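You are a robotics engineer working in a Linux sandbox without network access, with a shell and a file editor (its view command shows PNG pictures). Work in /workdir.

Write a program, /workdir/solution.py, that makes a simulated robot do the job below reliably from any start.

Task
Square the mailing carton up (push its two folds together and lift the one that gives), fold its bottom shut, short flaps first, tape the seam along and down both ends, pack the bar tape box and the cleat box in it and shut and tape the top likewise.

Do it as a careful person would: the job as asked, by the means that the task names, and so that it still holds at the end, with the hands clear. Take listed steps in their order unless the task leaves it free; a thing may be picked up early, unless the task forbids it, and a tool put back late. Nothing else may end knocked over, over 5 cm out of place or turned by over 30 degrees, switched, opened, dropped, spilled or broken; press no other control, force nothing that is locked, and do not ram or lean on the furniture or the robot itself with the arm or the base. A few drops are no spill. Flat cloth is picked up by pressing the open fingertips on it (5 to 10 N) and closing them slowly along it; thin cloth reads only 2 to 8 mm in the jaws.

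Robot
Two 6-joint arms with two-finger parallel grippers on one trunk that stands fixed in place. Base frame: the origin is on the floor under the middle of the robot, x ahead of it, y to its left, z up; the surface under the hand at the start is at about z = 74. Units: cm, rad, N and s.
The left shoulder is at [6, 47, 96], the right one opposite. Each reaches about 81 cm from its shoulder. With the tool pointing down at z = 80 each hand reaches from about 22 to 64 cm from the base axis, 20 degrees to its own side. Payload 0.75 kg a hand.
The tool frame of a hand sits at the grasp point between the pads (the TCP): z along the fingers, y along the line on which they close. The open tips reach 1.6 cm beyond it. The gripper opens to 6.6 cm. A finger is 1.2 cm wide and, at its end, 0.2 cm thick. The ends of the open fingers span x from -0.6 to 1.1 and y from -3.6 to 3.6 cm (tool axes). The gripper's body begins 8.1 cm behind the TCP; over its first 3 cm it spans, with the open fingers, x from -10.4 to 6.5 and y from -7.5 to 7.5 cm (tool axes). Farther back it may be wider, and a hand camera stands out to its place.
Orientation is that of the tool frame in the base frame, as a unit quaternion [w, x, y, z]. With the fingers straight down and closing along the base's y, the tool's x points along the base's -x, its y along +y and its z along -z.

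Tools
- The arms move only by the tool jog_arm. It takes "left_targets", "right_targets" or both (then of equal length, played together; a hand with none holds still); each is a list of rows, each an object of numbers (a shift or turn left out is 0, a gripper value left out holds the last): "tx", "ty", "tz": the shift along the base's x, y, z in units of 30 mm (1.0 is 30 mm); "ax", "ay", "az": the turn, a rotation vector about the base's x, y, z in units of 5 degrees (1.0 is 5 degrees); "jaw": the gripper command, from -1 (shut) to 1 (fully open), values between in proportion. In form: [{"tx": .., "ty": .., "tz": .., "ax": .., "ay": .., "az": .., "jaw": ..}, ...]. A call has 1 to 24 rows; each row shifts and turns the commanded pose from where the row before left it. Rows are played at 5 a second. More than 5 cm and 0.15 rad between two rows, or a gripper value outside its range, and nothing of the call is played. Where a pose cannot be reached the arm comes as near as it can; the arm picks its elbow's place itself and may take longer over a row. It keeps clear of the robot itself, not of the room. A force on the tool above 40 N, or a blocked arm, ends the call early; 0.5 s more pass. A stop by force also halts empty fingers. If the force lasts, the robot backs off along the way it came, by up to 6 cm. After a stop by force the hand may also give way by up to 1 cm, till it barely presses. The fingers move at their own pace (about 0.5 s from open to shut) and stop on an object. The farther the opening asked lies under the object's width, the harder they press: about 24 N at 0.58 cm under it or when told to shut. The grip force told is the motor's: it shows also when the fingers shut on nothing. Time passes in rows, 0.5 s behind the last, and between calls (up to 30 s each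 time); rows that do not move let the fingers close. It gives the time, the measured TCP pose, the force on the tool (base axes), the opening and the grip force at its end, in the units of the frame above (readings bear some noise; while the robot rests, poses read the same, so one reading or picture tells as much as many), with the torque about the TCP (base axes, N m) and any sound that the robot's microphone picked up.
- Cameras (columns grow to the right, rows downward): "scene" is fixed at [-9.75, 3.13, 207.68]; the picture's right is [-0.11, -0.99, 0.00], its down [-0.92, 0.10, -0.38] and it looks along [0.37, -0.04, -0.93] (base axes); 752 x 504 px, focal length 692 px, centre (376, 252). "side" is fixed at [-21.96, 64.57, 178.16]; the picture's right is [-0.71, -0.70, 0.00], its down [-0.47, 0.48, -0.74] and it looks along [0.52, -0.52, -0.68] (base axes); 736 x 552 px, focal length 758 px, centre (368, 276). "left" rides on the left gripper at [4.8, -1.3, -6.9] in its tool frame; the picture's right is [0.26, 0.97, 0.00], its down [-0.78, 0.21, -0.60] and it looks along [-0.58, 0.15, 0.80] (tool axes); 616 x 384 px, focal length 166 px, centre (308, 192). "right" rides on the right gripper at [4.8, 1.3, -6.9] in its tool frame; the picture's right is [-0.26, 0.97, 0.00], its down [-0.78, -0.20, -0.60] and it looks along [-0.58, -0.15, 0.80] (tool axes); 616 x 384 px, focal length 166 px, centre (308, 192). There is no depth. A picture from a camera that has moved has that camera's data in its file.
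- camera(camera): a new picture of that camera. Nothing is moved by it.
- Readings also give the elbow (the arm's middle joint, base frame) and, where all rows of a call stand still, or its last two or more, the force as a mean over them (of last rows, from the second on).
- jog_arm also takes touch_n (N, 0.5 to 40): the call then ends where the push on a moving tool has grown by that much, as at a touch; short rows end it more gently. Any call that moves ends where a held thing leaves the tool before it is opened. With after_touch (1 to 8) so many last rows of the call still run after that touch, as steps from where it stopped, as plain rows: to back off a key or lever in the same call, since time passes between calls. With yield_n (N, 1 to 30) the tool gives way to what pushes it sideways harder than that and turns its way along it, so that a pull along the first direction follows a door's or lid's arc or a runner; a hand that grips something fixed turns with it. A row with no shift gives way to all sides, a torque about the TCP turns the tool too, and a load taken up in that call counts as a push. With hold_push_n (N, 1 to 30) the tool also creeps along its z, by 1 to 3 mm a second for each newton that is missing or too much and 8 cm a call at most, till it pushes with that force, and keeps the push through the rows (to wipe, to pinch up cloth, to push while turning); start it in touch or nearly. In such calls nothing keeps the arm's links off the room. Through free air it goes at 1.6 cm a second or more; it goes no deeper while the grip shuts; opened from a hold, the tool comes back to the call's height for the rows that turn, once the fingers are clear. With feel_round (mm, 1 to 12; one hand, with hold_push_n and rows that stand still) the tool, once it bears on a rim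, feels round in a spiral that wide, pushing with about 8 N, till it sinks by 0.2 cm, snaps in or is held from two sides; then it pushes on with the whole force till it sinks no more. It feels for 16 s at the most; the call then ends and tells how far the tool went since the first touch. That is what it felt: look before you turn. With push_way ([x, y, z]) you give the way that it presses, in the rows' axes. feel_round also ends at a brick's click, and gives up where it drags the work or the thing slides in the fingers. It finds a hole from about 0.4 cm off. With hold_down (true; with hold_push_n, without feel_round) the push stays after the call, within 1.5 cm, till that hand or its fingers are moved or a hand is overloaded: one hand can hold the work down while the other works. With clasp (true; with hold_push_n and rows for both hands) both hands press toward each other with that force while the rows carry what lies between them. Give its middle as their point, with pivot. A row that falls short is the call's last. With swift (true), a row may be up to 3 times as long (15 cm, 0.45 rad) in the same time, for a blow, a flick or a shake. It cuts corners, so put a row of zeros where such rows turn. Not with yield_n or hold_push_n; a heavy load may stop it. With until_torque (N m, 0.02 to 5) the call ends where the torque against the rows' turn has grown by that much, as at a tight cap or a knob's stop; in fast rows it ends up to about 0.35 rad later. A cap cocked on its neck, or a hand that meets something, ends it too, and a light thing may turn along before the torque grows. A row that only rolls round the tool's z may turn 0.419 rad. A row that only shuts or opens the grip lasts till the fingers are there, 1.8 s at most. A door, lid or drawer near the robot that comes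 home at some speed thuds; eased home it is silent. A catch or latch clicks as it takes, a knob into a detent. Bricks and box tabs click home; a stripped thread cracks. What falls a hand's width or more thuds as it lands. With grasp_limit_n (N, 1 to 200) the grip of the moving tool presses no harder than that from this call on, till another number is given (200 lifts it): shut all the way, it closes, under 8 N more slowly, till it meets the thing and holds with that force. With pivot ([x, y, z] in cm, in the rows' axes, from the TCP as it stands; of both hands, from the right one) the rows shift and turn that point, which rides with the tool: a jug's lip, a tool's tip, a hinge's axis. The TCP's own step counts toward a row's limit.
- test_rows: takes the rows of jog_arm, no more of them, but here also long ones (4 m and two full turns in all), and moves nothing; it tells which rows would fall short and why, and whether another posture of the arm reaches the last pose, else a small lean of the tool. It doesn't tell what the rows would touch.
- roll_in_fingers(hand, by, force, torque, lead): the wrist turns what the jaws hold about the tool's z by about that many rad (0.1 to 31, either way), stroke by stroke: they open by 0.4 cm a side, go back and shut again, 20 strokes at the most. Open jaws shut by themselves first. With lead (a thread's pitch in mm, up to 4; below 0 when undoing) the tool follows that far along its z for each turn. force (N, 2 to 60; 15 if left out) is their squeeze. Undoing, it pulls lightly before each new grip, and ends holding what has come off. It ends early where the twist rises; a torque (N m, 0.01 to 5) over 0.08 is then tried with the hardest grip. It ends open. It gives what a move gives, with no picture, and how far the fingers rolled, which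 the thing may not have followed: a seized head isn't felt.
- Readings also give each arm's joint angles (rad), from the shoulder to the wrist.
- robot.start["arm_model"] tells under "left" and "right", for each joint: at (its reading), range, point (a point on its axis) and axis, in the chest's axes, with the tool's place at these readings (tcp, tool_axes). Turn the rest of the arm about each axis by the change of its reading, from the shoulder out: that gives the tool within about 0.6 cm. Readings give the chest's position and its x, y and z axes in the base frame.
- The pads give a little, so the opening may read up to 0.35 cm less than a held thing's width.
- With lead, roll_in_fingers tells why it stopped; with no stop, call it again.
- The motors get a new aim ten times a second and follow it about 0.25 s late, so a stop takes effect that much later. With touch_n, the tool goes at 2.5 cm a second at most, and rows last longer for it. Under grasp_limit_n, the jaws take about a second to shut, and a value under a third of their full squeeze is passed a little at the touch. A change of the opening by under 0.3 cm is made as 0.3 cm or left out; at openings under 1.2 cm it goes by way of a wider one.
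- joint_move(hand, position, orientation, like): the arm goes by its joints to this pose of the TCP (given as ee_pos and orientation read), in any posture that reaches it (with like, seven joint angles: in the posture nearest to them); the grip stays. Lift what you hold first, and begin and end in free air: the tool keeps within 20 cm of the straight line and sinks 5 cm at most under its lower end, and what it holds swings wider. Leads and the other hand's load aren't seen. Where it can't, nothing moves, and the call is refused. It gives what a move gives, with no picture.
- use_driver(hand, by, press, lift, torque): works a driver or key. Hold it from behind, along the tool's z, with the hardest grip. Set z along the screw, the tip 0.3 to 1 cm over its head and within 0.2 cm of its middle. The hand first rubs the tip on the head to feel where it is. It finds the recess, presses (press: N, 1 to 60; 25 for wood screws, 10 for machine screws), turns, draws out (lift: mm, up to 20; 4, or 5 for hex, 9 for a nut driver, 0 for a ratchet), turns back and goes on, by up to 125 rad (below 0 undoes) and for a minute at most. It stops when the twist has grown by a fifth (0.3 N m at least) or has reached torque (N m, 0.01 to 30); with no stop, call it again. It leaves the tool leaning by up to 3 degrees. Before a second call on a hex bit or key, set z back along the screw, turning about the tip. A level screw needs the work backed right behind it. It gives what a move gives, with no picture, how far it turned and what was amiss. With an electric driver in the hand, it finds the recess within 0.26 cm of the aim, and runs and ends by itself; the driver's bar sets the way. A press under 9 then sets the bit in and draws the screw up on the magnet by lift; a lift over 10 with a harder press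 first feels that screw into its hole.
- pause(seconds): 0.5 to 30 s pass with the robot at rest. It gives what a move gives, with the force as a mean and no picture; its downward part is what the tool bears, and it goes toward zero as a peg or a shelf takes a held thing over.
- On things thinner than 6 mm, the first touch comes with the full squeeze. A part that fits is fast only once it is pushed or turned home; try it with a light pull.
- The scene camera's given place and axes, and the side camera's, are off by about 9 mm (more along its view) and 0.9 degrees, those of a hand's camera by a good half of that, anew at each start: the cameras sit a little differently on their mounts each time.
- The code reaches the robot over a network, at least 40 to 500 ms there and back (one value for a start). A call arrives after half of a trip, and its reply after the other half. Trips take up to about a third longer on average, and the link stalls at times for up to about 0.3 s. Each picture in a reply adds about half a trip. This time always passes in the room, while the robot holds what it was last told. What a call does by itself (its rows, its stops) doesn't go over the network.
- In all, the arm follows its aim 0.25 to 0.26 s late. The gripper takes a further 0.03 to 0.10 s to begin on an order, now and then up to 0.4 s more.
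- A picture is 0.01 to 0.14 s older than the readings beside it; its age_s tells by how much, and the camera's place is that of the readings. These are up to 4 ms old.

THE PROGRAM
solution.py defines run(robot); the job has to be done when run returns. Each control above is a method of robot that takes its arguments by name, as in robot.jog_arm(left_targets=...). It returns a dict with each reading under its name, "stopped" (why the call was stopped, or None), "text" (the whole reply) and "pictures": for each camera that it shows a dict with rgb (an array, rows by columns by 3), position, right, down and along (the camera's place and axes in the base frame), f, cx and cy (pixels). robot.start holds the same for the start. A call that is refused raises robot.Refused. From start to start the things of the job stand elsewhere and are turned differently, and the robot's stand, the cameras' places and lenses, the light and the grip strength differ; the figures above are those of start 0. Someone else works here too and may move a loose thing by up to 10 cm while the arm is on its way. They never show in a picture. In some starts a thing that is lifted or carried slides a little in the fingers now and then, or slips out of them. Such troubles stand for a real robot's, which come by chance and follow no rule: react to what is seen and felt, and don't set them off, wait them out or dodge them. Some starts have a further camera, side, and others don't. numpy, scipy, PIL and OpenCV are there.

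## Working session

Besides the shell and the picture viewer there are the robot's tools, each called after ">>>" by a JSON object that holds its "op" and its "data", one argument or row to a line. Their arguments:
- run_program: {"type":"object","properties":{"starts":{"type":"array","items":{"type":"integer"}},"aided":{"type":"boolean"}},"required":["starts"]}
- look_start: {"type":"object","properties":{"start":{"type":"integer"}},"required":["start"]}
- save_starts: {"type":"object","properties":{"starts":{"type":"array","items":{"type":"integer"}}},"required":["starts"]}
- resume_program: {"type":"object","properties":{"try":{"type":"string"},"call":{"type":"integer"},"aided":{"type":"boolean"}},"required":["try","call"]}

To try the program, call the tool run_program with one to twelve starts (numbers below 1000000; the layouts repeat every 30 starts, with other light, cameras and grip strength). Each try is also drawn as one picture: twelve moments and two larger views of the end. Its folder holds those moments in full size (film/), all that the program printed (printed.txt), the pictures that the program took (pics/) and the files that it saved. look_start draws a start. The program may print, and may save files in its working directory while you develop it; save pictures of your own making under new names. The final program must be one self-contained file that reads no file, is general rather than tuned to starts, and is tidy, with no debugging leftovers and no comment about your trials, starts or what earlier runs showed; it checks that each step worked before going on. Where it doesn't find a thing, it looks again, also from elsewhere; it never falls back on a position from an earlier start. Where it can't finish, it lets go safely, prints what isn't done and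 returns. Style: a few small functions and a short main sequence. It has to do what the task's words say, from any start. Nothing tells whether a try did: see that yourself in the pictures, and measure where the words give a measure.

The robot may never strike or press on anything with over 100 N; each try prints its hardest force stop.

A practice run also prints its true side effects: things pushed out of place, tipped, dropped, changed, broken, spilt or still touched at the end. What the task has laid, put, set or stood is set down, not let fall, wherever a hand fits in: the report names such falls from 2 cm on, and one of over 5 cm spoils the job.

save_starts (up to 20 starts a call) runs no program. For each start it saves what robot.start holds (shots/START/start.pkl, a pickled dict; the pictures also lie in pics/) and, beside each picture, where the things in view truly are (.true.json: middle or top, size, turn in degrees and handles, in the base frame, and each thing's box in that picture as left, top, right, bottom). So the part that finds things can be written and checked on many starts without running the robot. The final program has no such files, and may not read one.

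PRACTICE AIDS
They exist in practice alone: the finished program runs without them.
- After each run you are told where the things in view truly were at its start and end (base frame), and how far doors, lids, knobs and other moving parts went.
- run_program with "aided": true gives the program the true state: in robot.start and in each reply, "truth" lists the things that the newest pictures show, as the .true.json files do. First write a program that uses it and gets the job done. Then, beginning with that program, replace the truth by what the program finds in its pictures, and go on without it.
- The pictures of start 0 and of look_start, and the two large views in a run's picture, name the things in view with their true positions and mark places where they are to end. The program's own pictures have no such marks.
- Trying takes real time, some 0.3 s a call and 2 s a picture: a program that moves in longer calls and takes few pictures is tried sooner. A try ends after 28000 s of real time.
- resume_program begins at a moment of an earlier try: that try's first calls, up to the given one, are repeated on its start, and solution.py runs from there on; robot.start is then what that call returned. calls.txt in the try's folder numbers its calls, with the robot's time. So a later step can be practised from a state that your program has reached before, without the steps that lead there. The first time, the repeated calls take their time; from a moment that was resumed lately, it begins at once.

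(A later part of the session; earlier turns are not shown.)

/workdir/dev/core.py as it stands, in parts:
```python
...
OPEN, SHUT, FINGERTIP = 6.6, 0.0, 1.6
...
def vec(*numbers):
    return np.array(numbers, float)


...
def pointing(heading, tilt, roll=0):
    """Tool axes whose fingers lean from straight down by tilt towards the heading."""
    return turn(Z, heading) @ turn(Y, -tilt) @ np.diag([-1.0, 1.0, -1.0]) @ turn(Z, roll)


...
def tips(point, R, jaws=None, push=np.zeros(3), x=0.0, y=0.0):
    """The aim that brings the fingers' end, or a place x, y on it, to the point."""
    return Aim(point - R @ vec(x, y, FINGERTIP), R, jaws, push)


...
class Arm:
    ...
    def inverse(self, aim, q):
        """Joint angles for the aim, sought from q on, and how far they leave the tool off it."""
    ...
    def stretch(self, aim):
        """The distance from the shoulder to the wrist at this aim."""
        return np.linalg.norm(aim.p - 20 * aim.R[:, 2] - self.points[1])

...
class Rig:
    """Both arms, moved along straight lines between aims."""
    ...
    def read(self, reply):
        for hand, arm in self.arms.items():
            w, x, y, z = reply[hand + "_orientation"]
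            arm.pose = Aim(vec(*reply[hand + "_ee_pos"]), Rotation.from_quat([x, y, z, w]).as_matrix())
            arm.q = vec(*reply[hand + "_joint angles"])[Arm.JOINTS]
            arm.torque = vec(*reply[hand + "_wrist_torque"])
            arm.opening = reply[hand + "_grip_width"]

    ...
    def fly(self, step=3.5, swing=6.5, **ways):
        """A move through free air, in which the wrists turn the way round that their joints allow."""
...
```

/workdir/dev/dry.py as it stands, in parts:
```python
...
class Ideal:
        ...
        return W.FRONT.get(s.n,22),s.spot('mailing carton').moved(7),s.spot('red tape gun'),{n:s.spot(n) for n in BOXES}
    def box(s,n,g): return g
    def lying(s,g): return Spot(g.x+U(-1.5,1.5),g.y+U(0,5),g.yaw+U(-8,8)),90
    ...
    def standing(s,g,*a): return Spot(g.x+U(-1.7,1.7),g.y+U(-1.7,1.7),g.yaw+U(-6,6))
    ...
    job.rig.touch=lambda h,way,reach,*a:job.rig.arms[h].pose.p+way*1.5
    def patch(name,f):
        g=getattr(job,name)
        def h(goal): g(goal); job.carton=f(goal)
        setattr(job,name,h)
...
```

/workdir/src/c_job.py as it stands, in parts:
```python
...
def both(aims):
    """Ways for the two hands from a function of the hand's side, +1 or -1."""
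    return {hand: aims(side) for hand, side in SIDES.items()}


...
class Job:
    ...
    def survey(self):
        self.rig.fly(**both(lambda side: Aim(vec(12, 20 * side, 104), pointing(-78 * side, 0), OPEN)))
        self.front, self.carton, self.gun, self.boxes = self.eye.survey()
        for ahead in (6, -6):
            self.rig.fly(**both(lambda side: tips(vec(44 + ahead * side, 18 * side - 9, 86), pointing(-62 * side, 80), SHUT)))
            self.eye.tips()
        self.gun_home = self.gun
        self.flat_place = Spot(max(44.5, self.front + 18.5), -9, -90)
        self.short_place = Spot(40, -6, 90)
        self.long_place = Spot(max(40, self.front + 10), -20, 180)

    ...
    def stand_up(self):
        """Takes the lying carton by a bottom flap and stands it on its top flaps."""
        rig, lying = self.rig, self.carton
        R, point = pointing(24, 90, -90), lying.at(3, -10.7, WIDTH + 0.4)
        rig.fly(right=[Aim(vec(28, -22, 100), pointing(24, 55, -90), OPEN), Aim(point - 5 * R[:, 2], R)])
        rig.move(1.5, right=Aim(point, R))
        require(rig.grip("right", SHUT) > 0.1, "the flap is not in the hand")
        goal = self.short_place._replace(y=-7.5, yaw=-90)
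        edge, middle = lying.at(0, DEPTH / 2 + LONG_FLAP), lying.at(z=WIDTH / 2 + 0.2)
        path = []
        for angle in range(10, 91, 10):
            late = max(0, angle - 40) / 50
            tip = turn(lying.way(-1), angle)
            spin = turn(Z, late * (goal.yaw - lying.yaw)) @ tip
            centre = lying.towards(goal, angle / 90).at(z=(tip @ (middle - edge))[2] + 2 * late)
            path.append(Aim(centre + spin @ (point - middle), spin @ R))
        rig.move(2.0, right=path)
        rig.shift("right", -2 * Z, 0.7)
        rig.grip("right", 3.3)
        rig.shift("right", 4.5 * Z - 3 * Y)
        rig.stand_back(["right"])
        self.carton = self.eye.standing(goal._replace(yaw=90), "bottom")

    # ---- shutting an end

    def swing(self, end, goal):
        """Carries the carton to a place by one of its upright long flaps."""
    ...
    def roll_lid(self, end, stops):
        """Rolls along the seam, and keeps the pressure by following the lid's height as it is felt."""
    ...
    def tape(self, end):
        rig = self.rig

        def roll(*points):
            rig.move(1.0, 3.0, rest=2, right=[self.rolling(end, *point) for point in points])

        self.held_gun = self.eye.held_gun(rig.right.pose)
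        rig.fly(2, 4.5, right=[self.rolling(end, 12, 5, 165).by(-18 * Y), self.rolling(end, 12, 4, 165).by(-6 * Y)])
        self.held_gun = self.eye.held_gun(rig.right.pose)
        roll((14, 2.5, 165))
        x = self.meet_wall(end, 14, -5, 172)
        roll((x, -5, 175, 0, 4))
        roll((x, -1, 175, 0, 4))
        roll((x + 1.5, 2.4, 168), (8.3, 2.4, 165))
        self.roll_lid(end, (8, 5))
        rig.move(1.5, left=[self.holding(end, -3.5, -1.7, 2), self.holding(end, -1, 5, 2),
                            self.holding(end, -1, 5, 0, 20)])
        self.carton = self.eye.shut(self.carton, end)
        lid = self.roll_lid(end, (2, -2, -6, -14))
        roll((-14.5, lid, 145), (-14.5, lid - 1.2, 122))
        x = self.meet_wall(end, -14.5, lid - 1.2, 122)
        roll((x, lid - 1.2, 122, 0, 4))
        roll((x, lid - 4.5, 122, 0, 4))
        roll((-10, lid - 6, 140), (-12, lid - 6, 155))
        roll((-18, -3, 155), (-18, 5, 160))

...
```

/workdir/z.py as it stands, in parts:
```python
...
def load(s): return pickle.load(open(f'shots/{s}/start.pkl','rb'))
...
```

```bash
cd /workdir && python3 - <<'E'
import re
p='src/c_job.py'; s=open(p).read()
s=s.replace('''        self.carton = self.eye.standing(goal._replace(yaw=90), "bottom")
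''','''        self.carton = self.eye.standing(goal._replace(yaw=90), "bottom")
        self.swing("bottom", self.short_place)
''')
open(p,'w').write(s)
E
python3 dev/dry.py 0 2 5 9 13 20 2>&1 | cut -c1-200; grep -h "meet_wall\|roll_lid" runs/075_start1/moves.txt | cut -c1-150 | head -14
```

```text
0 TROUBLE survey a place is out of the arm's reach [('survey', 347), ('fly', 276), ('posture', 162), ('req', 45)]
0 dry done 1 calls 12 rows
2 TROUBLE survey a place is out of the arm's reach [('survey', 347), ('fly', 276), ('posture', 162), ('req', 45)]
2 dry done 1 calls 16 rows
5 TROUBLE survey a place is out of the arm's reach [('survey', 347), ('fly', 276), ('posture', 162), ('req', 45)]
5 dry done 1 calls 20 rows
9 TROUBLE survey a place is out of the arm's reach [('survey', 347), ('fly', 276), ('posture', 162), ('req', 45)]
9 dry done 1 calls 12 rows
13 TROUBLE survey a place is out of the arm's reach [('survey', 347), ('fly', 276), ('posture', 162), ('req', 45)]
13 dry done 1 calls 16 rows
20 TROUBLE survey a place is out of the arm's reach [('survey', 347), ('fly', 276), ('posture', 162), ('req', 45)]
20 dry done 1 calls 12 rows
#340 meet_wall:624 R [ 54.7 -21.6 100.8] d[ 0.  -0.   0.1] F[-12.  -4.  -7.] T[0.03 0.02 0.05] w2.16
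#342 meet_wall:627 R [ 52.9 -21.4 100.2] d[ 0.2 -0.  -0.4] F[14.  5. -3.] T[-0.11  0.18  0.12] w2.16
#344 meet_wall:627 R [ 52.3 -21.6 100.3] d[ 0.3 -0.2 -0.3] F[14.  4. -4.] T[-0.12  0.05  0.08] w2.16
#346 meet_wall:627 R [ 52.  -21.7 100.5] d[ 0.7 -0.4 -0.1] F[15.  4. -3.] T[ 0.01 -0.31 -0.06] w2.16
#348 meet_wall:627 R [ 51.5 -22.  100.7] d[ 0.9 -0.7  0.1] F[16.  3. -3.] T[-0.18 -0.52  0.02] w2.16
#356 roll_lid:636 R [ 45.6 -21.2 106.6] d[ 0.2 -0.2 -0.1] F[5. 2. 8.] T[-0.08  0.23 -0.01] w2.16
#358 roll_lid:636 R [ 42.9 -21.4 106.5] d[ 0.5 -0.5 -0.1] F[7. 2. 8.] T[-0.12 -0.31  0.12] w2.16
#363 roll_lid:636 R [ 39.8 -21.1 106.5] d[ 0.4 -0.4 -0.1] F[8. 2. 5.] T[-0.06 -0.27  0.15] w2.16
#365 roll_lid:636 R [ 35.8 -21.  106.5] d[ 0.4 -0.4  0. ] F[6. 3. 6.] T[-0.06 -0.15  0.16] w2.16
#367 roll_lid:636 R [ 31.7 -20.7 106.5] d[ 0.3 -0.4 -0. ] F[5. 2. 5.] T[-0.06 -0.15  0.14] w2.16
#369 roll_lid:636 R [ 23.4 -20.3 105.7] d[ 0.  -0.4 -0.8] F[ 5.  5. -1.] T[0.16 0.15 0.11] w2.16
#373 meet_wall:624 R [ 10.3 -18.8  97.9] d[ 0.3 -0.   0.8] F[ 2.  1. -1.] T[-0.11  0.55  0.06] w2.16
#375 meet_wall:627 R [ 12.2 -18.9  98. ] d[0.3 0.  0.9] F[-4.  5. -7.] T[ 0.05  0.4  -0.22] w2.16
#377 meet_wall:627 R [ 12.8 -18.9  98. ] d[0.1 0.  1. ] F[-6.  5. -6.] T[ 0.    0.46 -0.29] w2.16
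```

```bash
cd /workdir && python3 - <<'E'
p='src/c_job.py'; s=open(p).read()
s=s.replace('''        for ahead in (6, -6):
            self.rig.fly(**both(lambda side: tips(vec(44 + ahead * side, 18 * side - 9, 86), pointing(-62 * side, 80), SHUT)))
            self.eye.tips()
''','''        for marks in (((36, 6, 90), (50, -21, 86)), ((50, 3, 86), (39, -14, 90))):
            self.rig.fly(**both(lambda side: tips(vec(*marks[side < 0]), pointing(-55 * side, 75), SHUT)))
            self.eye.tips()
''')
s=s.replace('''        roll((x + 1.5, 2.4, 168), (8.3, 2.4, 165))
        self.roll_lid(end, (8, 5))
''','''        roll((x + 1.5, 2.4, 168), (x - 1.5, 2.4, 165))
        self.roll_lid(end, (x - 1.8, x - 4.5))
''')
open(p,'w').write(s)
E
python3 dev/dry.py 0 2 5 9 13 20 2>&1 | cut -c1-200
```

```text
0 TROUBLE survey a place is out of the arm's reach [('survey', 347), ('fly', 276), ('posture', 162), ('req', 45)]
0 dry done 1 calls 12 rows
2 TROUBLE survey a place is out of the arm's reach [('survey', 347), ('fly', 276), ('posture', 162), ('req', 45)]
2 dry done 1 calls 16 rows
5 TROUBLE survey a place is out of the arm's reach [('survey', 347), ('fly', 276), ('posture', 162), ('req', 45)]
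5 dry done 1 calls 20 rows
9 TROUBLE survey a place is out of the arm's reach [('survey', 347), ('fly', 276), ('posture', 162), ('req', 45)]
9 dry done 1 calls 12 rows
13 TROUBLE survey a place is out of the arm's reach [('survey', 347), ('fly', 276), ('posture', 162), ('req', 45)]
13 dry done 1 calls 16 rows
20 TROUBLE survey a place is out of the arm's reach [('survey', 347), ('fly', 276), ('posture', 162), ('req', 45)]
20 dry done 1 calls 12 rows
```

```bash
cd /workdir && cat > /tmp/t.py <<'E'
import sys,pickle; sys.path.insert(0,'/workdir/dev')
from core import *
np.set_printoptions(precision=2,suppress=True,linewidth=200)
S=pickle.load(open('shots/0/start.pkl','rb'))
class R: start=S
rig=Rig(R)
print(rig.left.limits)
for h,side,p in (('left',1,(36,6,90)),('left',1,(50,3,86)),('right',-1,(50,-21,86)),('right',-1,(39,-14,90))):
  for hd,tl,rl in ((55,75,0),(55,60,0),(40,65,0),(70,60,0),(55,75,180)):
    a=rig.arms[h]; aim=tips(vec(*p),pointing(-hd*side,tl,rl))
    out=[]
    for w in [(t,b,r) for t in(-1,1) for b in (1.2,) for r in(-2,0,2)]:
        q,e=a.inverse(aim,np.r_[a.q[:3],w])
        if e<.1: out.append(tuple(np.round(q,2)))
    print(h,p,hd,tl,rl,round(a.stretch(aim)),set(out))
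E
python3 /tmp/t.py | sed 's/np.float64//g' | cut -c1-200
```

```text
[[-3.05  3.05]
 [-1.82  1.22]
 [ 0.03  3.11]
 [-3.05  3.05]
 [-1.83  2.2 ]
 [-3.05  3.05]]
left (36, 6, 90) 55 75 0 30 {((0.93), (0.35), (2.3), (-0.05), (-0.82), (0.02))}
left (36, 6, 90) 55 60 0 32 {((0.93), (0.24), (2.21), (-0.08), (-0.35), (0.06))}
left (36, 6, 90) 40 65 0 32 {((1.08), (0.29), (2.21), (0.69), (-0.57), (-0.43)), ((1.08), (0.29), (2.21), (-2.45), (0.57), (2.71)), ((1.08), (0.29), (2.21), (-2.46), (0.57), (2.71))}
left (36, 6, 90) 70 60 0 34 {((0.78), (0.26), (2.16), (-0.95), (-0.47), (0.67)), ((0.78), (0.26), (2.16), (2.19), (0.47), (-2.48))}
left (36, 6, 90) 55 75 180 30 set()
left (50, 3, 86) 55 75 0 42 {((0.7), (0.69), (1.8), (-0.4), (-0.69), (0.25)), ((0.7), (0.69), (1.8), (2.74), (0.69), (-2.89))}
left (50, 3, 86) 55 60 0 44 {((0.71), (0.61), (1.71), (2.34), (0.3), (-2.49)), ((0.71), (0.61), (1.71), (-0.8), (-0.3), (0.65))}
left (50, 3, 86) 40 65 0 43 {((0.83), (0.62), (1.77), (0.31), (-0.39), (-0.23)), ((0.83), (0.62), (1.77), (-2.84), (0.39), (2.91))}
left (50, 3, 86) 70 60 0 46 {((0.61), (0.66), (1.61), (1.72), (0.52), (-2.08)), ((0.61), (0.66), (1.61), (-1.42), (-0.52), (1.06))}
left (50, 3, 86) 55 75 180 42 {((0.7), (0.69), (1.8), (-0.4), (-0.69), (-2.89)), ((0.7), (0.69), (1.8), (2.74), (0.69), (0.25))}
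right (50, -21, 86) 55 75 0 34 {((0.27), (0.54), (2.16), (2.31), (0.99), (-2.81)), ((0.27), (0.54), (2.16), (-0.83), (-0.99), (0.33))}
right (50, -21, 86) 55 60 0 35 {((0.31), (0.41), (2.11), (2.04), (0.63), (-2.5))}
right (50, -21, 86) 40 65 0 32 {((0.43), (0.4), (2.23), (2.74), (0.65), (-2.93)), ((0.43), (0.4), (2.23), (-0.4), (-0.65), (0.21))}
right (50, -21, 86) 70 60 0 39 {((0.22), (0.48), (1.96), (1.62), (0.82), (-2.31)), ((0.22), (0.49), (1.96), (1.62), (0.82), (-2.31))}
right (50, -21, 86) 55 75 180 34 {((0.27), (0.54), (2.16), (2.32), (0.99), (0.33))}
right (39, -14, 90) 55 75 0 26 {((0.65), (0.29), (2.44), (2.76), (0.92), (-2.99)), ((0.65), (0.29), (2.44), (-0.38), (-0.92), (0.16))}
right (39, -14, 90) 55 60 0 29 {((0.67), (0.15), (2.35), (2.54), (0.45), (-2.74)), ((0.67), (0.15), (2.35), (-0.6), (-0.45), (0.4))}
right (39, -14, 90) 40 65 0 27 {((0.85), (0.18), (2.4), (0.25), (-0.58), (-0.15)), ((0.85), (0.18), (2.4), (-2.89), (0.58), (2.99))}
right (39, -14, 90) 70 60 0 31 {((0.53), (0.21), (2.26), (1.92), (0.63), (-2.4))}
right (39, -14, 90) 55 75 180 26 {((0.65), (0.29), (2.44), (2.76), (0.92), (0.16))}
```

```bash
cd /workdir && sed -i 's/for hd,tl,rl in .*/for hd,tl,rl in ((85,80,90),(85,80,-90),(85,80,0)):/' /tmp/t.py && python3 /tmp/t.py | sed 's/np.float64//g; s/[()]//g' | cut -c1-200
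```

```text
[[-3.05  3.05]
 [-1.82  1.22]
 [ 0.03  3.11]
 [-3.05  3.05]
 [-1.83  2.2 ]
 [-3.05  3.05]]
left 36, 6, 90 85 80 90 34 {0.61, 0.49, 2.13, 2.12, 1.08, 2.02}
left 36, 6, 90 85 80 -90 34 {0.61, 0.49, 2.13, 2.12, 1.08, -1.12, 0.61, 0.49, 2.13, -1.02, -1.08, 2.02}
left 36, 6, 90 85 80 0 34 {0.61, 0.49, 2.13, 2.12, 1.08, -2.69, 0.61, 0.49, 2.13, -1.02, -1.08, 0.45}
left 50, 3, 86 85 80 90 48 {0.5, 0.86, 1.49, 1.88, 1.04, 2.32}
left 50, 3, 86 85 80 -90 48 {0.5, 0.86, 1.49, 1.88, 1.04, -0.82, 0.5, 0.87, 1.49, 1.88, 1.04, -0.82, 0.5, 0.86, 1.49, -1.26, -1.04, 2.32}
left 50, 3, 86 85 80 0 48 {0.5, 0.86, 1.49, 1.88, 1.04, -2.39, 0.5, 0.86, 1.49, -1.26, -1.04, 0.75}
right 50, -21, 86 85 80 90 43 {0.11, 0.75, 1.77, 1.63, 1.31, -0.93}
right 50, -21, 86 85 80 -90 43 {0.11, 0.75, 1.77, 1.63, 1.31, 2.21}
right 50, -21, 86 85 80 0 43 {0.11, 0.75, 1.77, 1.63, 1.31, -2.5}
right 39, -14, 90 85 80 90 33 {0.36, 0.47, 2.17, 1.89, 1.2, -1.09, 0.36, 0.47, 2.17, -1.25, -1.2, 2.05}
right 39, -14, 90 85 80 -90 33 {0.36, 0.47, 2.17, 1.89, 1.2, 2.05}
right 39, -14, 90 85 80 0 33 {0.36, 0.47, 2.17, 1.89, 1.2, -2.66}
```

```bash
cd /workdir && python3 - <<'E'
p='src/c_job.py'; s=open(p).read()
s=s.replace('''(((36, 6, 90), (50, -21, 86)), ((50, 3, 86), (39, -14, 90)))''','''(((36, 2, 89), (48, -22, 89)), ((48, 0, 89), (36, -20, 89)))''').replace("pointing(-55 * side, 75), SHUT","pointing(-85 * side, 80, -90 * side), SHUT")
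open(p,'w').write(s)
E
python3 dev/dry.py 0 2 5 9 13 20 2>&1 | cut -c1-200; dev/prep
```

```text
Traceback (most recent call last):
  File "/workdir/dev/dry.py", line 56, in <module>
    try: step()
         ~~~~^^
  File "/workdir/dev/core.py", line 348, in survey
    self.eye.tips()
    ~~~~~~~~~~~~~^^
TypeError: Ideal.__getattr__.<locals>.<lambda>() missing 1 required positional argument: 'g'
```

```bash
cd /workdir && sed -i 's/    def box(s,n,g): return g/    def box(s,n,g): return g\n    def tips(s,*a): pass/' dev/dry.py && python3 dev/dry.py 0 2 5 9 13 20 2>&1 | cut -c1-200; dev/prep
```

```text
0 TROUBLE tape1 the roller does not meet the end wall [('<lambda>', 729), ('tape', 655), ('meet_wall', 634)]
0 dry done 119 calls 1083 rows
2 TROUBLE tape1 the roller does not meet the end wall [('<lambda>', 729), ('tape', 655), ('meet_wall', 634)]
2 dry done 111 calls 1035 rows
5 TROUBLE tape1 the roller does not meet the end wall [('<lambda>', 729), ('tape', 655), ('meet_wall', 634)]
5 dry done 112 calls 990 rows
9 TROUBLE tape1 the roller does not meet the end wall [('<lambda>', 729), ('tape', 655), ('meet_wall', 634)]
9 dry done 111 calls 1035 rows
13 TROUBLE tape1 the roller does not meet the end wall [('<lambda>', 729), ('tape', 655), ('meet_wall', 634)]
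13 dry done 111 calls 1047 rows
20 TROUBLE tape1 the roller does not meet the end wall [('<lambda>', 729), ('tape', 655), ('meet_wall', 634)]
20 warn ('fold_long_flaps:582', 'left') [ 40.66 -18.01  84.19] [ 1.07  1.21  0.44  0.05  0.75 -0.07] 0.0 0.0
20 dry done 119 calls 1119 rows
```

```bash
cd /workdir && sed -i "s/    def patch(name,f):/    job.meet_wall=lambda end,x,z,p:(job.rig.move(1.0,3.0,right=job.rolling(end,x,z,p)),x-np.sign(x)*4)[1]\n    def patch(name,f):/" dev/dry.py && python3 dev/dry.py 0 2 5 9 13 20 2>&1 | cut -c1-170; dev/prep
```

```text
0 TROUBLE pack a way is out of the arm's reach [('pack', 718), ('pack_box', 711), ('move', 248), ('rows', 190), ('req', 46)]
0 dry done 168 calls 1742 rows
2 dry done 220 calls 2369 rows
5 warn ('turn_over:692', 'left') [ 39.34 -13.13  83.38] [0.82 1.22 0.93 1.89 1.04 2.49] 0.0 0.0
5 warn ('pack_box:711', 'left') [44.94 -1.59 96.78] [ 1.01  1.05  0.22 -0.38  1.64  0.95] 0.0 0.2
5 dry done 221 calls 2343 rows
9 TROUBLE tape1 a way is out of the arm's reach [('<lambda>', 729), ('tape', 658), ('roll', 649), ('move', 248), ('rows', 190), ('req', 46)]
9 warn ('tape:657', 'right') [ 52.8  -17.52 111.39] [ 0.41  0.78  0.24  0.46  1.88 -1.1 ] 0.0 0.0
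9 dry done 101 calls 1020 rows
13 TROUBLE tape2 a way is out of the arm's reach [('<lambda>', 732), ('tape', 660), ('move', 248), ('rows', 190), ('req', 46)]
13 warn ('fold_long_flaps:582', 'left') [ 38.94 -18.93  77.37] [ 1.1   1.22  0.49  0.02  0.61 -0.02] 6.0 0.0
13 dry done 200 calls 2149 rows
20 TROUBLE tape1 a way is out of the arm's reach [('<lambda>', 729), ('tape', 660), ('move', 248), ('rows', 190), ('req', 46)]
20 warn ('fold_long_flaps:582', 'left') [ 40.66 -18.01  84.19] [ 1.07  1.21  0.44  0.05  0.75 -0.07] 0.0 0.0
20 dry done 112 calls 1127 rows
```

>>> {"op": "run_program", "data": {
  "starts": [0,2,5,9],
  "aided": true
}}

```text
start 0: the program ran to its end; ended at 225 s after 103 calls; force stops 0; side effects: mail carton right is still touched; mail carton back is still touched; mail carton left is still touched; mail carton left bottom is still touched; picture: runs/079_start0/film.png
truly, at the start (base frame, cm): mailing carton middle [41.3, -16.9, 74.2], turned -82.0 degrees; bar tape box middle [52.0, 17.0, 76.5], turned -90.0 degrees; mailing carton inside top [36.9, -17.6, 81.3], turned -82.0 degrees; cleat box middle [36.8, 11.1, 75.5], turned -38.0 degrees; mailing carton back wall middle [43.4, -30.7, 75.1], turned to 178.0 degrees (shut 90.0, open 0.0); mailing carton back top flap middle [52.0, -29.5, 75.1], turned to 0.0 degrees (shut 90.0, open 0.0); mailing carton back bottom flap middle [34.9, -32.0, 75.1], turned to 0.0 degrees (shut 90.0, open 0.0); red tape gun middle [47.2, -49.8, 76.9], turned 15.0 degrees; mailing carton front top flap middle [49.9, -15.6, 74.2], turned to 0.0 degrees (shut 90.0, open 0.0); mailing carton left wall middle [40.9, -13.9, 74.8], turned to 2.0 degrees (shut 90.0, open 0.0);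 mailing carton left top flap middle [49.1, -12.7, 74.8], turned to 0.0 degrees (shut 90.0, open 0.0); mailing carton front bottom flap middle [32.8, -18.2, 74.2], turned to 0.0 degrees (shut 90.0, open 0.0); mailing carton left bottom flap middle [32.8, -15.1, 74.8], turned to 0.0 degrees (shut 90.0, open 0.0); derailleur leaflet middle [78.9, -38.0, 87.3], turned -90.0 degrees
truly, at the end (base frame, cm): mailing carton middle [45.3, 1.9, 75.2], turned -81.0 degrees; bar tape box middle [51.9, 26.9, 76.5], turned -90.0 degrees; mailing carton inside top [40.8, 2.0, 82.3], turned -81.0 degrees; cleat box middle [35.5, 27.2, 75.5], turned -91.0 degrees; mailing carton left wall middle [44.1, 9.9, 81.1], turned to 67.4 degrees (shut 90.0, open 0.0); mailing carton right wall middle [47.1, -10.1, 83.1], turned to 67.4 degrees (shut 90.0, open 0.0); mailing carton back wall middle [45.9, -2.0, 89.0], turned to 112.7 degrees (shut 90.0, open 0.0); mailing carton left bottom flap middle [36.0, 8.6, 81.1], turned to 1.6 degrees (shut 90.0, open 0.0); mailing carton left top flap middle [52.2, 11.2, 81.1], turned to 0.0 degrees (shut 90.0, open 0.0); mailing carton right top flap middle [55.3, -8.8, 83.0], turned to 0.0 degrees (shut 90.0, open 0.0); mailing carton right bottom flap middle [39.0, -11.2, 83.1], turned to 1.3 degrees (shut 90.0, open 0.0); mailing carton back top flap middle [54.5, -0.7, 89.0], turned to 0.0 degrees (shut 90.0, open 0.0); mailing carton back bottom flap middle [37.4, -3.3, 89.0], turned to -1.2 degrees (shut 90.0, open 0.0); mailing carton front bottom flap middle [36.8, 0.6, 75.2], turned to 0.0 degrees (shut 90.0, open 0.0); mailing carton front top flap middle [53.9, 3.2, 75.2], turned to 0.2 degrees (shut 90.0, open 0.0); carton leaflet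 middle [68.0, 18.4, 87.3], turned -89.0 degrees
truly, parts that move: mailing carton back wall turns from 90 (shut) to 0 (open) degrees: 178 at the start, 112.7 to 178 on the way, 112.7 at the end; mailing carton back top flap turns from 90 (shut) to 0 (open) degrees: 0 at the start, 0 to 0 on the way, 0 at the end; mailing carton back bottom flap turns from 90 (shut) to 0 (open) degrees: 0 at the start, -1.3 to 0 on the way, -1.2 at the end; mailing carton front top flap turns from 90 (shut) to 0 (open) degrees: 0 at the start, 0 to 0.2 on the way, 0.2 at the end; mailing carton left wall turns from 90 (shut) to 0 (open) degrees: 2 at the start, 2 to 67.4 on the way, 67.4 at the end; mailing carton left top flap turns from 90 (shut) to 0 (open) degrees: 0 at the start, 0 to 0 on the way, 0 at the end; mailing carton front bottom flap turns from 90 (shut) to 0 (open) degrees: 0 at the start, -0.9 to 0 on the way, 0 at the end; mailing carton left bottom flap turns from 90 (shut) to 0 (open) degrees: 0 at the start, 0 to 2.5 on the way, 1.6 at the end

start 2: the program ran to its end; ended at 474 s after 212 calls; force stops 0; side effects: none; picture: runs/079_start2/film.png
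truly, at the start (base frame, cm): mailing carton middle [48.8, -20.3, 74.2], turned -132.0 degrees; bar tape box middle [52.0, 12.0, 76.5], turned -90.0 degrees; mailing carton inside top [45.5, -17.3, 81.3], turned -132.0 degrees; cleat box middle [43.0, 13.3, 75.5], turned -97.0 degrees; mailing carton back bottom flap middle [33.1, -24.9, 75.1], turned to 0.0 degrees (shut 90.0, open 0.0); mailing carton back wall middle [39.5, -30.7, 75.1], turned to 178.0 degrees (shut 90.0, open 0.0); mailing carton right bottom flap middle [31.4, -27.4, 74.4], turned to -0.0 degrees (shut 90.0, open 0.0); mailing carton right wall middle [37.5, -32.9, 74.4], turned to 2.0 degrees (shut 90.0, open 0.0); mailing carton back top flap middle [45.9, -36.4, 75.1], turned to 0.0 degrees (shut 90.0, open 0.0); mailing carton right top flap middle [43.6, -38.4, 74.4], turned to -0.0 degrees (shut 90.0, open 0.0); mailing carton front bottom flap middle [42.4, -14.5, 74.2], turned to 0.0 degrees (shut 90.0, open 0.0); mailing carton left bottom flap middle [44.7, -12.5, 74.8], turned to 0.0 degrees (shut 90.0, open 0.0); mailing carton left wall middle [50.9, -18.0, 74.8], turned to 2.0 degrees (shut 90.0, open 0.0); mailing carton front top flap middle [55.3, -26.0, 74.2], turned to 0.0 degrees (shut 90.0, open 0.0); mailing carton left top flap middle [57.0, -23.5, 74.8], turned to 0.0 degrees (shut 90.0, open 0.0); red tape gun middle [47.3, -57.8, 76.9], turned 26.0 degrees
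truly, at the end (base frame, cm): mailing carton middle [40.6, -27.1, 86.1], turned -12.0 degrees; bar tape box middle [51.8, 27.0, 76.5], turned -91.0 degrees; mailing carton inside top [42.1, -20.1, 90.6], turned -12.0 degrees; cleat box middle [35.3, 27.1, 75.5], turned -91.0 degrees; mailing carton back wall middle [44.2, -13.2, 86.1], turned to 92.7 degrees (shut 90.0, open 0.0); mailing carton back top flap middle [44.2, -13.2, 77.5], turned to -0.2 degrees (shut 90.0, open 0.0); mailing carton front top flap middle [40.6, -27.1, 77.5], turned to 0.7 degrees (shut 90.0, open 0.0); mailing carton front bottom flap middle [41.3, -23.7, 91.2], turned to 90.3 degrees (shut 90.0, open 0.0); mailing carton back bottom flap middle [43.5, -16.7, 91.2], turned to 90.4 degrees (shut 90.0, open 0.0); mailing carton left bottom flap middle [35.9, -19.0, 90.8], turned to 90.6 degrees (shut 90.0, open 0.0); mailing carton left wall middle [32.5, -18.0, 86.1], turned to 87.3 degrees (shut 90.0, open 0.0); mailing carton right bottom flap middle [48.9, -21.4, 90.7], turned to 92.1 degrees (shut 90.0, open 0.0); mailing carton left top flap middle [32.4, -18.0, 77.9], turned to -0.4 degrees (shut 90.0, open 0.0); mailing carton right wall middle [52.4, -22.3, 86.1], turned to 87.3 degrees (shut 90.0, open 0.0); mailing carton right top flap middle [52.4, -22.3, 77.9], turned to 0.0 degrees (shut 90.0, open 0.0); red tape gun middle [48.4, -58.4, 76.9], turned 22.0 degrees
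truly, parts that move: mailing carton back bottom flap turns from 90 (shut) to 0 (open) degrees: 0 at the start, -3 to 90.4 on the way, 90.4 at the end; mailing carton back wall turns from 90 (shut) to 0 (open) degrees: 178 at the start, 45 to 178 on the way, 92.7 at the end; mailing carton right bottom flap turns from 90 (shut) to 0 (open) degrees: -0 at the start, -0 to 151.5 on the way, 92.1 at the end; mailing carton right wall turns from 90 (shut) to 0 (open) degrees: 2 at the start, 2 to 135 on the way, 87.3 at the end; mailing carton back top flap turns from 90 (shut) to 0 (open) degrees: 0 at the start, -5.5 to 1.4 on the way, -0.2 at the end; mailing carton right top flap turns from 90 (shut) to 0 (open) degrees: -0 at the start, -0 to -0 on the way, 0 at the end; mailing carton front bottom flap turns from 90 (shut) to 0 (open) degrees: 0 at the start, -1.8 to 90.7 on the way, 90.3 at the end; mailing carton left bottom flap turns from 90 (shut) to 0 (open) degrees: 0 at the start, 0 to 152.4 on the way, 90.6 at the end

start 5: the program ran to its end; ended at 5 s after 3 calls; force stops 0; side effects: none; picture: runs/079_start5/film.png
truly, at the start (base frame, cm): mailing carton middle [48.1, -11.1, 74.2], turned -92.0 degrees; bar tape box middle [52.0, 12.0, 76.5], turned -90.0 degrees; mailing carton inside top [43.6, -11.0, 81.3], turned -92.0 degrees; cleat box middle [43.2, 13.7, 75.5], turned -81.0 degrees; mailing carton left bottom flap middle [40.0, -7.8, 74.8], turned to 0.0 degrees (shut 90.0, open 0.0); mailing carton front bottom flap middle [39.5, -10.8, 74.2], turned to 0.0 degrees (shut 90.0, open 0.0); mailing carton back bottom flap middle [38.9, -24.8, 75.1], turned to 0.0 degrees (shut 90.0, open 0.0); mailing carton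 left wall middle [48.2, -8.1, 74.8], turned to 2.0 degrees (shut 90.0, open 0.0); mailing carton back wall middle [47.5, -25.1, 75.1], turned to 178.0 degrees (shut 90.0, open 0.0); mailing carton left top flap middle [56.5, -8.5, 74.8], turned to 0.0 degrees (shut 90.0, open 0.0); mailing carton front top flap middle [56.7, -11.5, 74.2], turned to 0.0 degrees (shut 90.0, open 0.0); mailing carton back top flap middle [56.1, -25.5, 75.1], turned to 0.0 degrees (shut 90.0, open 0.0)
truly, at the end (base frame, cm): mailing carton middle [48.1, -11.1, 74.2], turned -92.0 degrees; bar tape box middle [52.0, 12.0, 76.5], turned -90.0 degrees; mailing carton inside top [43.6, -11.0, 81.3], turned -92.0 degrees; cleat box middle [43.2, 13.7, 75.5], turned -81.0 degrees; mailing carton back bottom flap middle [38.9, -24.8, 75.1], turned to 0.0 degrees (shut 90.0, open 0.0); mailing carton front bottom flap middle [39.5, -10.8, 74.2], turned to 0.0 degrees (shut 90.0, open 0.0); mailing carton left bottom flap middle [40.0, -7.8, 74.8], turned to 0.0 degrees (shut 90.0, open 0.0)
truly, parts that move: mailing carton left bottom flap turns from 90 (shut) to 0 (open) degrees: 0 at the start, 0 to 0 on the way, 0 at the end; mailing carton front bottom flap turns from 90 (shut) to 0 (open) degrees: 0 at the start, 0 to 0 on the way, 0 at the end; mailing carton back bottom flap turns from 90 (shut) to 0 (open) degrees: 0 at the start, 0 to 0 on the way, 0 at the end; mailing carton left wall turns from 90 (shut) to 0 (open) degrees: 2 at the start, 2 to 2 on the way, 2 at the end; mailing carton back wall turns from 90 (shut) to 0 (open) degrees: 178 at the start, 178 to 178 on the way, 178 at the end; mailing carton left top flap turns from 90 (shut) to 0 (open) degrees: 0 at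 the start, 0 to 0 on the way, 0 at the end; mailing carton front top flap turns from 90 (shut) to 0 (open) degrees: 0 at the start, 0 to 0 on the way, 0 at the end; mailing carton back top flap turns from 90 (shut) to 0 (open) degrees: 0 at the start, 0 to 0 on the way, 0 at the end

start 9: the program ran to its end; ended at 192 s after 97 calls; force stops 0; side effects: mail carton left is still touched; mail carton left bottom is still touched; mail carton right is still touched; mail carton back is still touched; picture: runs/079_start9/film.png
truly, at the start (base frame, cm): mailing carton middle [43.7, -9.6, 74.2], turned -48.0 degrees; bar tape box middle [52.0, 12.0, 76.5], turned -90.0 degrees; mailing carton inside top [40.4, -12.6, 81.3], turned -48.0 degrees; cleat box middle [41.8, 11.4, 75.5], turned -82.0 degrees; mailing carton left bottom flap middle [35.6, -13.0, 74.8], turned to 0.0 degrees (shut 90.0, open 0.0); mailing carton front bottom flap middle [37.3, -15.5, 74.2], turned to 0.0 degrees (shut 90.0, open 0.0); mailing carton left wall middle [41.7, -7.4, 74.8], turned to 2.0 degrees (shut 90.0, open 0.0); mailing carton back bottom flap middle [46.7, -25.8, 75.1], turned to 0.0 degrees (shut 90.0, open 0.0); mailing carton back wall middle [53.1, -20.0, 75.1], turned to 178.0 degrees (shut 90.0, open 0.0); mailing carton left top flap middle [47.8, -1.9, 74.8], turned to 0.0 degrees (shut 90.0, open 0.0); mailing carton front top flap middle [50.1, -3.8, 74.2], turned to 0.0 degrees (shut 90.0, open 0.0); mailing carton back top flap middle [59.5, -14.2, 75.1], turned to 0.0 degrees (shut 90.0, open 0.0); red tape gun middle [46.1, -50.5, 76.9], turned 11.0 degrees
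truly, at the end (base frame, cm): mailing carton middle [45.2, 6.3, 79.3], turned -83.0 degrees; bar tape box middle [51.8, 27.0, 76.5], turned -89.0 degrees; mailing carton inside top [40.3, 9.4, 85.5], turned -83.0 degrees; cleat box middle [35.4, 27.2, 75.5], turned -89.0 degrees; mailing carton back wall middle [46.6, -5.1, 87.3], turned to 178.0 degrees (shut 90.0, open 0.0); mailing carton left wall middle [44.8, 9.2, 78.3], turned to 2.0 degrees (shut 90.0, open 0.0); mailing carton left bottom flap middle [36.6, 8.1, 78.3], turned to 0.3 degrees (shut 90.0, open 0.0); mailing carton back bottom flap middle [38.0, -6.2, 87.3], turned to -0.9 degrees (shut 90.0, open 0.0); mailing carton right top flap middle [55.1, -7.0, 88.3], turned to 0.0 degrees (shut 90.0, open 0.0); mailing carton front bottom flap middle [36.6, 5.2, 79.3], turned to 0.0 degrees (shut 90.0, open 0.0); mailing carton back top flap middle [55.2, -4.1, 87.3], turned to 0.0 degrees (shut 90.0, open 0.0); mailing carton left top flap middle [53.0, 10.2, 78.3], turned to 0.0 degrees (shut 90.0, open 0.0); mailing carton front top flap middle [53.7, 7.4, 79.3], turned to 0.1 degrees (shut 90.0, open 0.0); carton leaflet middle [83.6, 3.0, 87.3], turned -93.0 degrees; red tape gun middle [46.1, -50.5, 76.9], turned 11.0 degrees
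truly, parts that move: mailing carton left bottom flap turns from 90 (shut) to 0 (open) degrees: 0 at the start, 0 to 0.6 on the way, 0.3 at the end; mailing carton front bottom flap turns from 90 (shut) to 0 (open) degrees: 0 at the start, -0.5 to 0 on the way, 0 at the end; mailing carton left wall turns from 90 (shut) to 0 (open) degrees: 2 at the start, 2 to 22.6 on the way, 2 at the end; mailing carton back bottom flap turns from 90 (shut) to 0 (open) degrees: 0 at the start, -1 to 0 on the way, -0.9 at the end; mailing carton back wall turns from 90 (shut) to 0 (open) degrees: 178 at the start, 157.4 to 178 on the way, 178 at the end; mailing carton left top flap turns from 90 (shut) to 0 (open) degrees: 0 at the start, 0 to 0 on the way, 0 at the end; mailing carton front top flap turns from 90 (shut) to 0 (open) degrees: 0 at the start, 0 to 0.1 on the way, 0.1 at the end; mailing carton back top flap turns from 90 (shut) to 0 (open) degrees: 0 at the start, 0 to 0 on the way, 0 at the end
```

```bash
cd /workdir; for s in 0 2 5 9; do echo "--- $s"; cut -c1-190 runs/079_start$s/log.txt | tail -32; done
```

```text
--- 0
== survey 0 t 0.0 real 0
  see 3 survey (25.8, (42.3, -23.8, -82.0), (47.2, -49.8, 15.0), {'bar tape box': (52.0, 17.0, -90.0), 'cleat box': (36.8, 11.1, -38.0)}) box [41.3, -16.9, 74.2] yaw -82 tilt 0 wall 2.0 b:0,
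== clear 9 t 12.5 real 12
  see 12 box (36.8, 11.1, -38.0) 
  see 14 box (36.8, 11.1, -38.0) 
  see 22 box (35.5, 27.2, -91.0) 
  see 24 box (52.0, 17.0, -90.0) 
  see 26 box (52.0, 17.0, -90.0) 
  see 34 box (51.9, 26.9, -90.0) 
== lay 35 t 64.2 real 61
  see 36 flat (42.3, -23.8, -82.0) box [41.3, -16.9, 74.2] yaw -82 tilt 0 wall 2.0 b:0,?,0,0 t:0,?,0,0
  see 41 flat (39.8, -5.4, -80.0) box [38.6, 1.5, 74.2] yaw -80 tilt 0 wall 2.0 b:0,?,-0,0 t:0,?,-0,0
  see 45 flat (39.3, -4.3, -87.0) box [38.9, 2.7, 74.2] yaw -87 tilt 0 wall 2.0 b:0,?,0,0 t:0,?,0,0
  see 49 flat (42.9, -8.1, -84.0) box [42.2, -1.1, 74.2] yaw -84 tilt 0 wall 2.0 b:0,?,0,0 t:0,?,0,0
  see 53 flat (43.6, -8.5, -82.0) box [42.6, -1.6, 74.2] yaw -82 tilt 0 wall 2.0 b:0,?,0,0 t:0,?,0,0
  see 57 flat (40.2, -4.4, -88.0) box [40.0, 2.6, 74.2] yaw -88 tilt 0 wall 2.0 b:0,?,0,0 t:0,?,0,0
  see 61 flat (43.1, -8.0, -85.0) box [42.5, -1.0, 74.2] yaw -85 tilt 0 wall 2.0 b:0,?,0,0 t:0,?,0,0
  see 65 flat (43.7, -8.3, -83.0) box [42.8, -1.4, 74.2] yaw -83 tilt 0 wall 2.0 b:0,?,0,0 t:0,?,0,0
== loosen 65 t 156.4 real 147
== push 98 t 206.7 real 197
TROUBLE push the folds do not give [('<lambda>', 726), ('push_folds', 483), ('require', 38)]
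--- 2
  see 36 flat (44.1, -25.5, -132.0) box [48.8, -20.3, 74.2] yaw -132 tilt 0 wall 2.0 b:0,-0,0,0 t:0,-0,0,0
  see 41 flat (40.0, -5.1, -137.0) box [45.1, -0.3, 74.2] yaw -137 tilt 0 wall 2.0 b:0,0,0,0 t:0,0,0,0
  see 45 flat (40.0, -3.4, -98.0) box [41.0, 3.5, 74.2] yaw -98 tilt 0 wall 2.0 b:0,0,0,0 t:0,0,0,0
  see 49 flat (39.4, -3.8, -92.0) box [39.6, 3.2, 74.2] yaw -92 tilt 0 wall 2.0 b:0,0,0,0 t:0,0,0,0
  see 53 flat (43.1, -8.0, -82.0) box [42.1, -1.1, 74.2] yaw -82 tilt 0 wall 2.0 b:0,0,0,0 t:0,0,0,0
  see 57 flat (38.9, -4.2, -81.0) box [37.8, 2.7, 74.2] yaw -81 tilt 0 wall 2.0 b:0,0,0,0 t:0,0,0,0
  see 61 flat (39.0, -4.2, -90.0) box [39.0, 2.8, 74.2] yaw -90 tilt 0 wall 2.0 b:0,0,0,0 t:0,0,0,0
  see 65 flat (43.9, -8.6, -88.0) box [43.7, -1.6, 74.2] yaw -88 tilt 0 wall 2.0 b:0,0,0,0 t:0,0,0,0
== loosen 65 t 152.3 real 148
== push 93 t 192.3 real 188
== bend 102 t 221.8 real 229
  see 104 lying ((44.4, 2.7, -90.0), 88.9) box [44.4, 2.7, 74.2] yaw -90 tilt 0 wall 88.9 b:1,0,0,-1 t:0,0,0,0
== stand 104 t 227.1 real 234
  see 114 standing (40.7, -5.0, 84.0) box [34.1, -2.1, 86.1] yaw -96 tilt 90 wall 71.9 b:1,0,1,1 t:-0,0,2,1
== short1 114 t 251.3 real 259
  see 122 standing (40.7, -4.2, 80.0) box [33.6, -2.8, 86.1] yaw -100 tilt 90 wall 88.9 b:89,89,-2,-2 t:-0,0,0,1
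== long1 122 t 272.5 real 285
  see 131 standing (42.8, -19.0, 174.0) box [41.8, -26.1, 86.1] yaw -6 tilt 90 wall 87.4 b:89,88,-1,-1 t:-0,0,0,1
  see 140 standing (41.1, -19.1, 175.0) box [40.2, -26.3, 86.1] yaw -5 tilt 90 wall 87.2 b:89,88,0,-1 t:-0,0,0,1
  see 147 shut (42.2, -20.9, 168.0) box [40.4, -27.8, 86.1] yaw -12 tilt 90 wall 87.3 b:96,92,90,86 t:-0,0,6,-6
== gun1 147 t 331.1 real 350
  see 150 gun (47.3, -57.8, 26.0) 
  see 152 gun (47.3, -57.8, 26.0) 
== tape1 157 t 354.3 real 383
   held: roller [ 8.08  5.3  18.43] beta 25 play 4
   held: roller [ 7.93  2.7  19.1 ] beta 24 play -2
  see 180 shut (42.4, -20.1, 168.0) box [40.6, -27.1, 86.1] yaw -12 tilt 90 wall 87.3 b:97,92,91,90 t:-0,0,0,0
== back1 199 t 432.8 real 518
  see 207 gun (48.4, -58.4, 22.0) 
  see 210 shut (42.4, -20.1, 168.0) box [40.6, -27.1, 86.1] yaw -12 tilt 90 wall 87.3 b:91,92,90,90 t:-0,0,1,-0
== over 210 t 464.3 real 564
TROUBLE over a way is out of the arm's reach [('turn_over', 692), ('logged', 86), ('move', 248), ('rows', 190), ('require', 38)]
--- 5
== survey 0 t 0.0 real 0
Traceback (most recent call last):
  File "/workdir/dev/wrap.py", line 110, in run
    print('==',name,P.n,'t',P.last.get('time_s'),'real %.0f'%(time.time()-t0)); step()
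                                                                                ~~~~^^
  File "/workdir/dev/core.py", line 345, in survey
    self.front, self.carton, self.gun, self.boxes = self.eye.survey()
                                                    ~~~~~~~~~~~~~~~^^
  File "/workdir/dev/wrap.py", line 61, in f
    v=getattr(s.true,m)(*a)
  File "/workdir/dev/wrap.py", line 38, in survey
    def survey(s): return FRONT.get(int(os.getcwd().split('start')[-1])%30 if 'start' in os.getcwd() else 0,22),s.flat(None),s.gun(None),{n:s.spot(n) for n in BOXES}
                                                                                                                             ~~~~~^^^^^^
  File "/workdir/dev/wrap.py", line 40, in gun
    def gun(s,guess): return s.spot('red tape gun')
                             ~~~~~~^^^^^^^^^^^^^^^^
  File "/workdir/dev/wrap.py", line 37, in spot
    def spot(s,n): t=s.P.T(n); return Spot(*t['centre'][:2],t['yaw'])
                                            ~^^^^^^^^^^
TypeError: 'NoneType' object is not subscriptable
end 3 real 4
--- 9
== survey 0 t 0.0 real 0
  see 3 survey (26.5, (48.4, -14.8, -48.0), (46.1, -50.5, 11.0), {'bar tape box': (52.0, 12.0, -90.0), 'cleat box': (41.8, 11.4, -82.0)}) box [43.7, -9.6, 74.2] yaw -48 tilt 0 wall 2.0 b:0,?
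== clear 9 t 11.1 real 11
  see 12 box (41.8, 11.4, -82.0) 
  see 14 box (41.8, 11.4, -82.0) 
  see 22 box (35.4, 27.2, -89.0) 
  see 24 box (52.0, 12.0, -90.0) 
  see 26 box (52.0, 12.0, -90.0) 
  see 34 box (51.8, 27.0, -89.0) 
== lay 35 t 57.3 real 55
  see 36 flat (48.4, -14.8, -48.0) box [43.7, -9.6, 74.2] yaw -48 tilt 0 wall 2.0 b:0,?,0,0 t:0,?,0,0
  see 41 flat (40.1, -4.6, -52.0) box [35.8, 0.9, 74.2] yaw -52 tilt 0 wall 2.0 b:0,?,0,0 t:0,0,0,0
  see 45 flat (39.9, -4.6, -83.0) box [39.0, 2.3, 74.2] yaw -83 tilt 0 wall 2.0 b:0,?,0,0 t:0,0,0,0
  see 49 flat (43.5, -8.1, -80.0) box [42.3, -1.2, 74.2] yaw -80 tilt 0 wall 2.0 b:0,?,0,0 t:0,0,0,0
  see 53 flat (40.1, -4.4, -87.0) box [39.7, 2.6, 74.2] yaw -87 tilt 0 wall 2.0 b:0,?,0,0 t:0,0,0,0
  see 57 flat (43.7, -8.1, -84.0) box [43.0, -1.1, 74.2] yaw -84 tilt 0 wall 2.0 b:0,?,0,0 t:0,0,0,0
  see 61 flat (44.3, -8.3, -83.0) box [43.4, -1.4, 74.2] yaw -83 tilt 0 wall 2.0 b:0,?,0,0 t:0,0,0,0
== loosen 61 t 135.4 real 128
== push 92 t 175.8 real 172
TROUBLE push the folds do not give [('<lambda>', 726), ('push_folds', 483), ('require', 38)]
```

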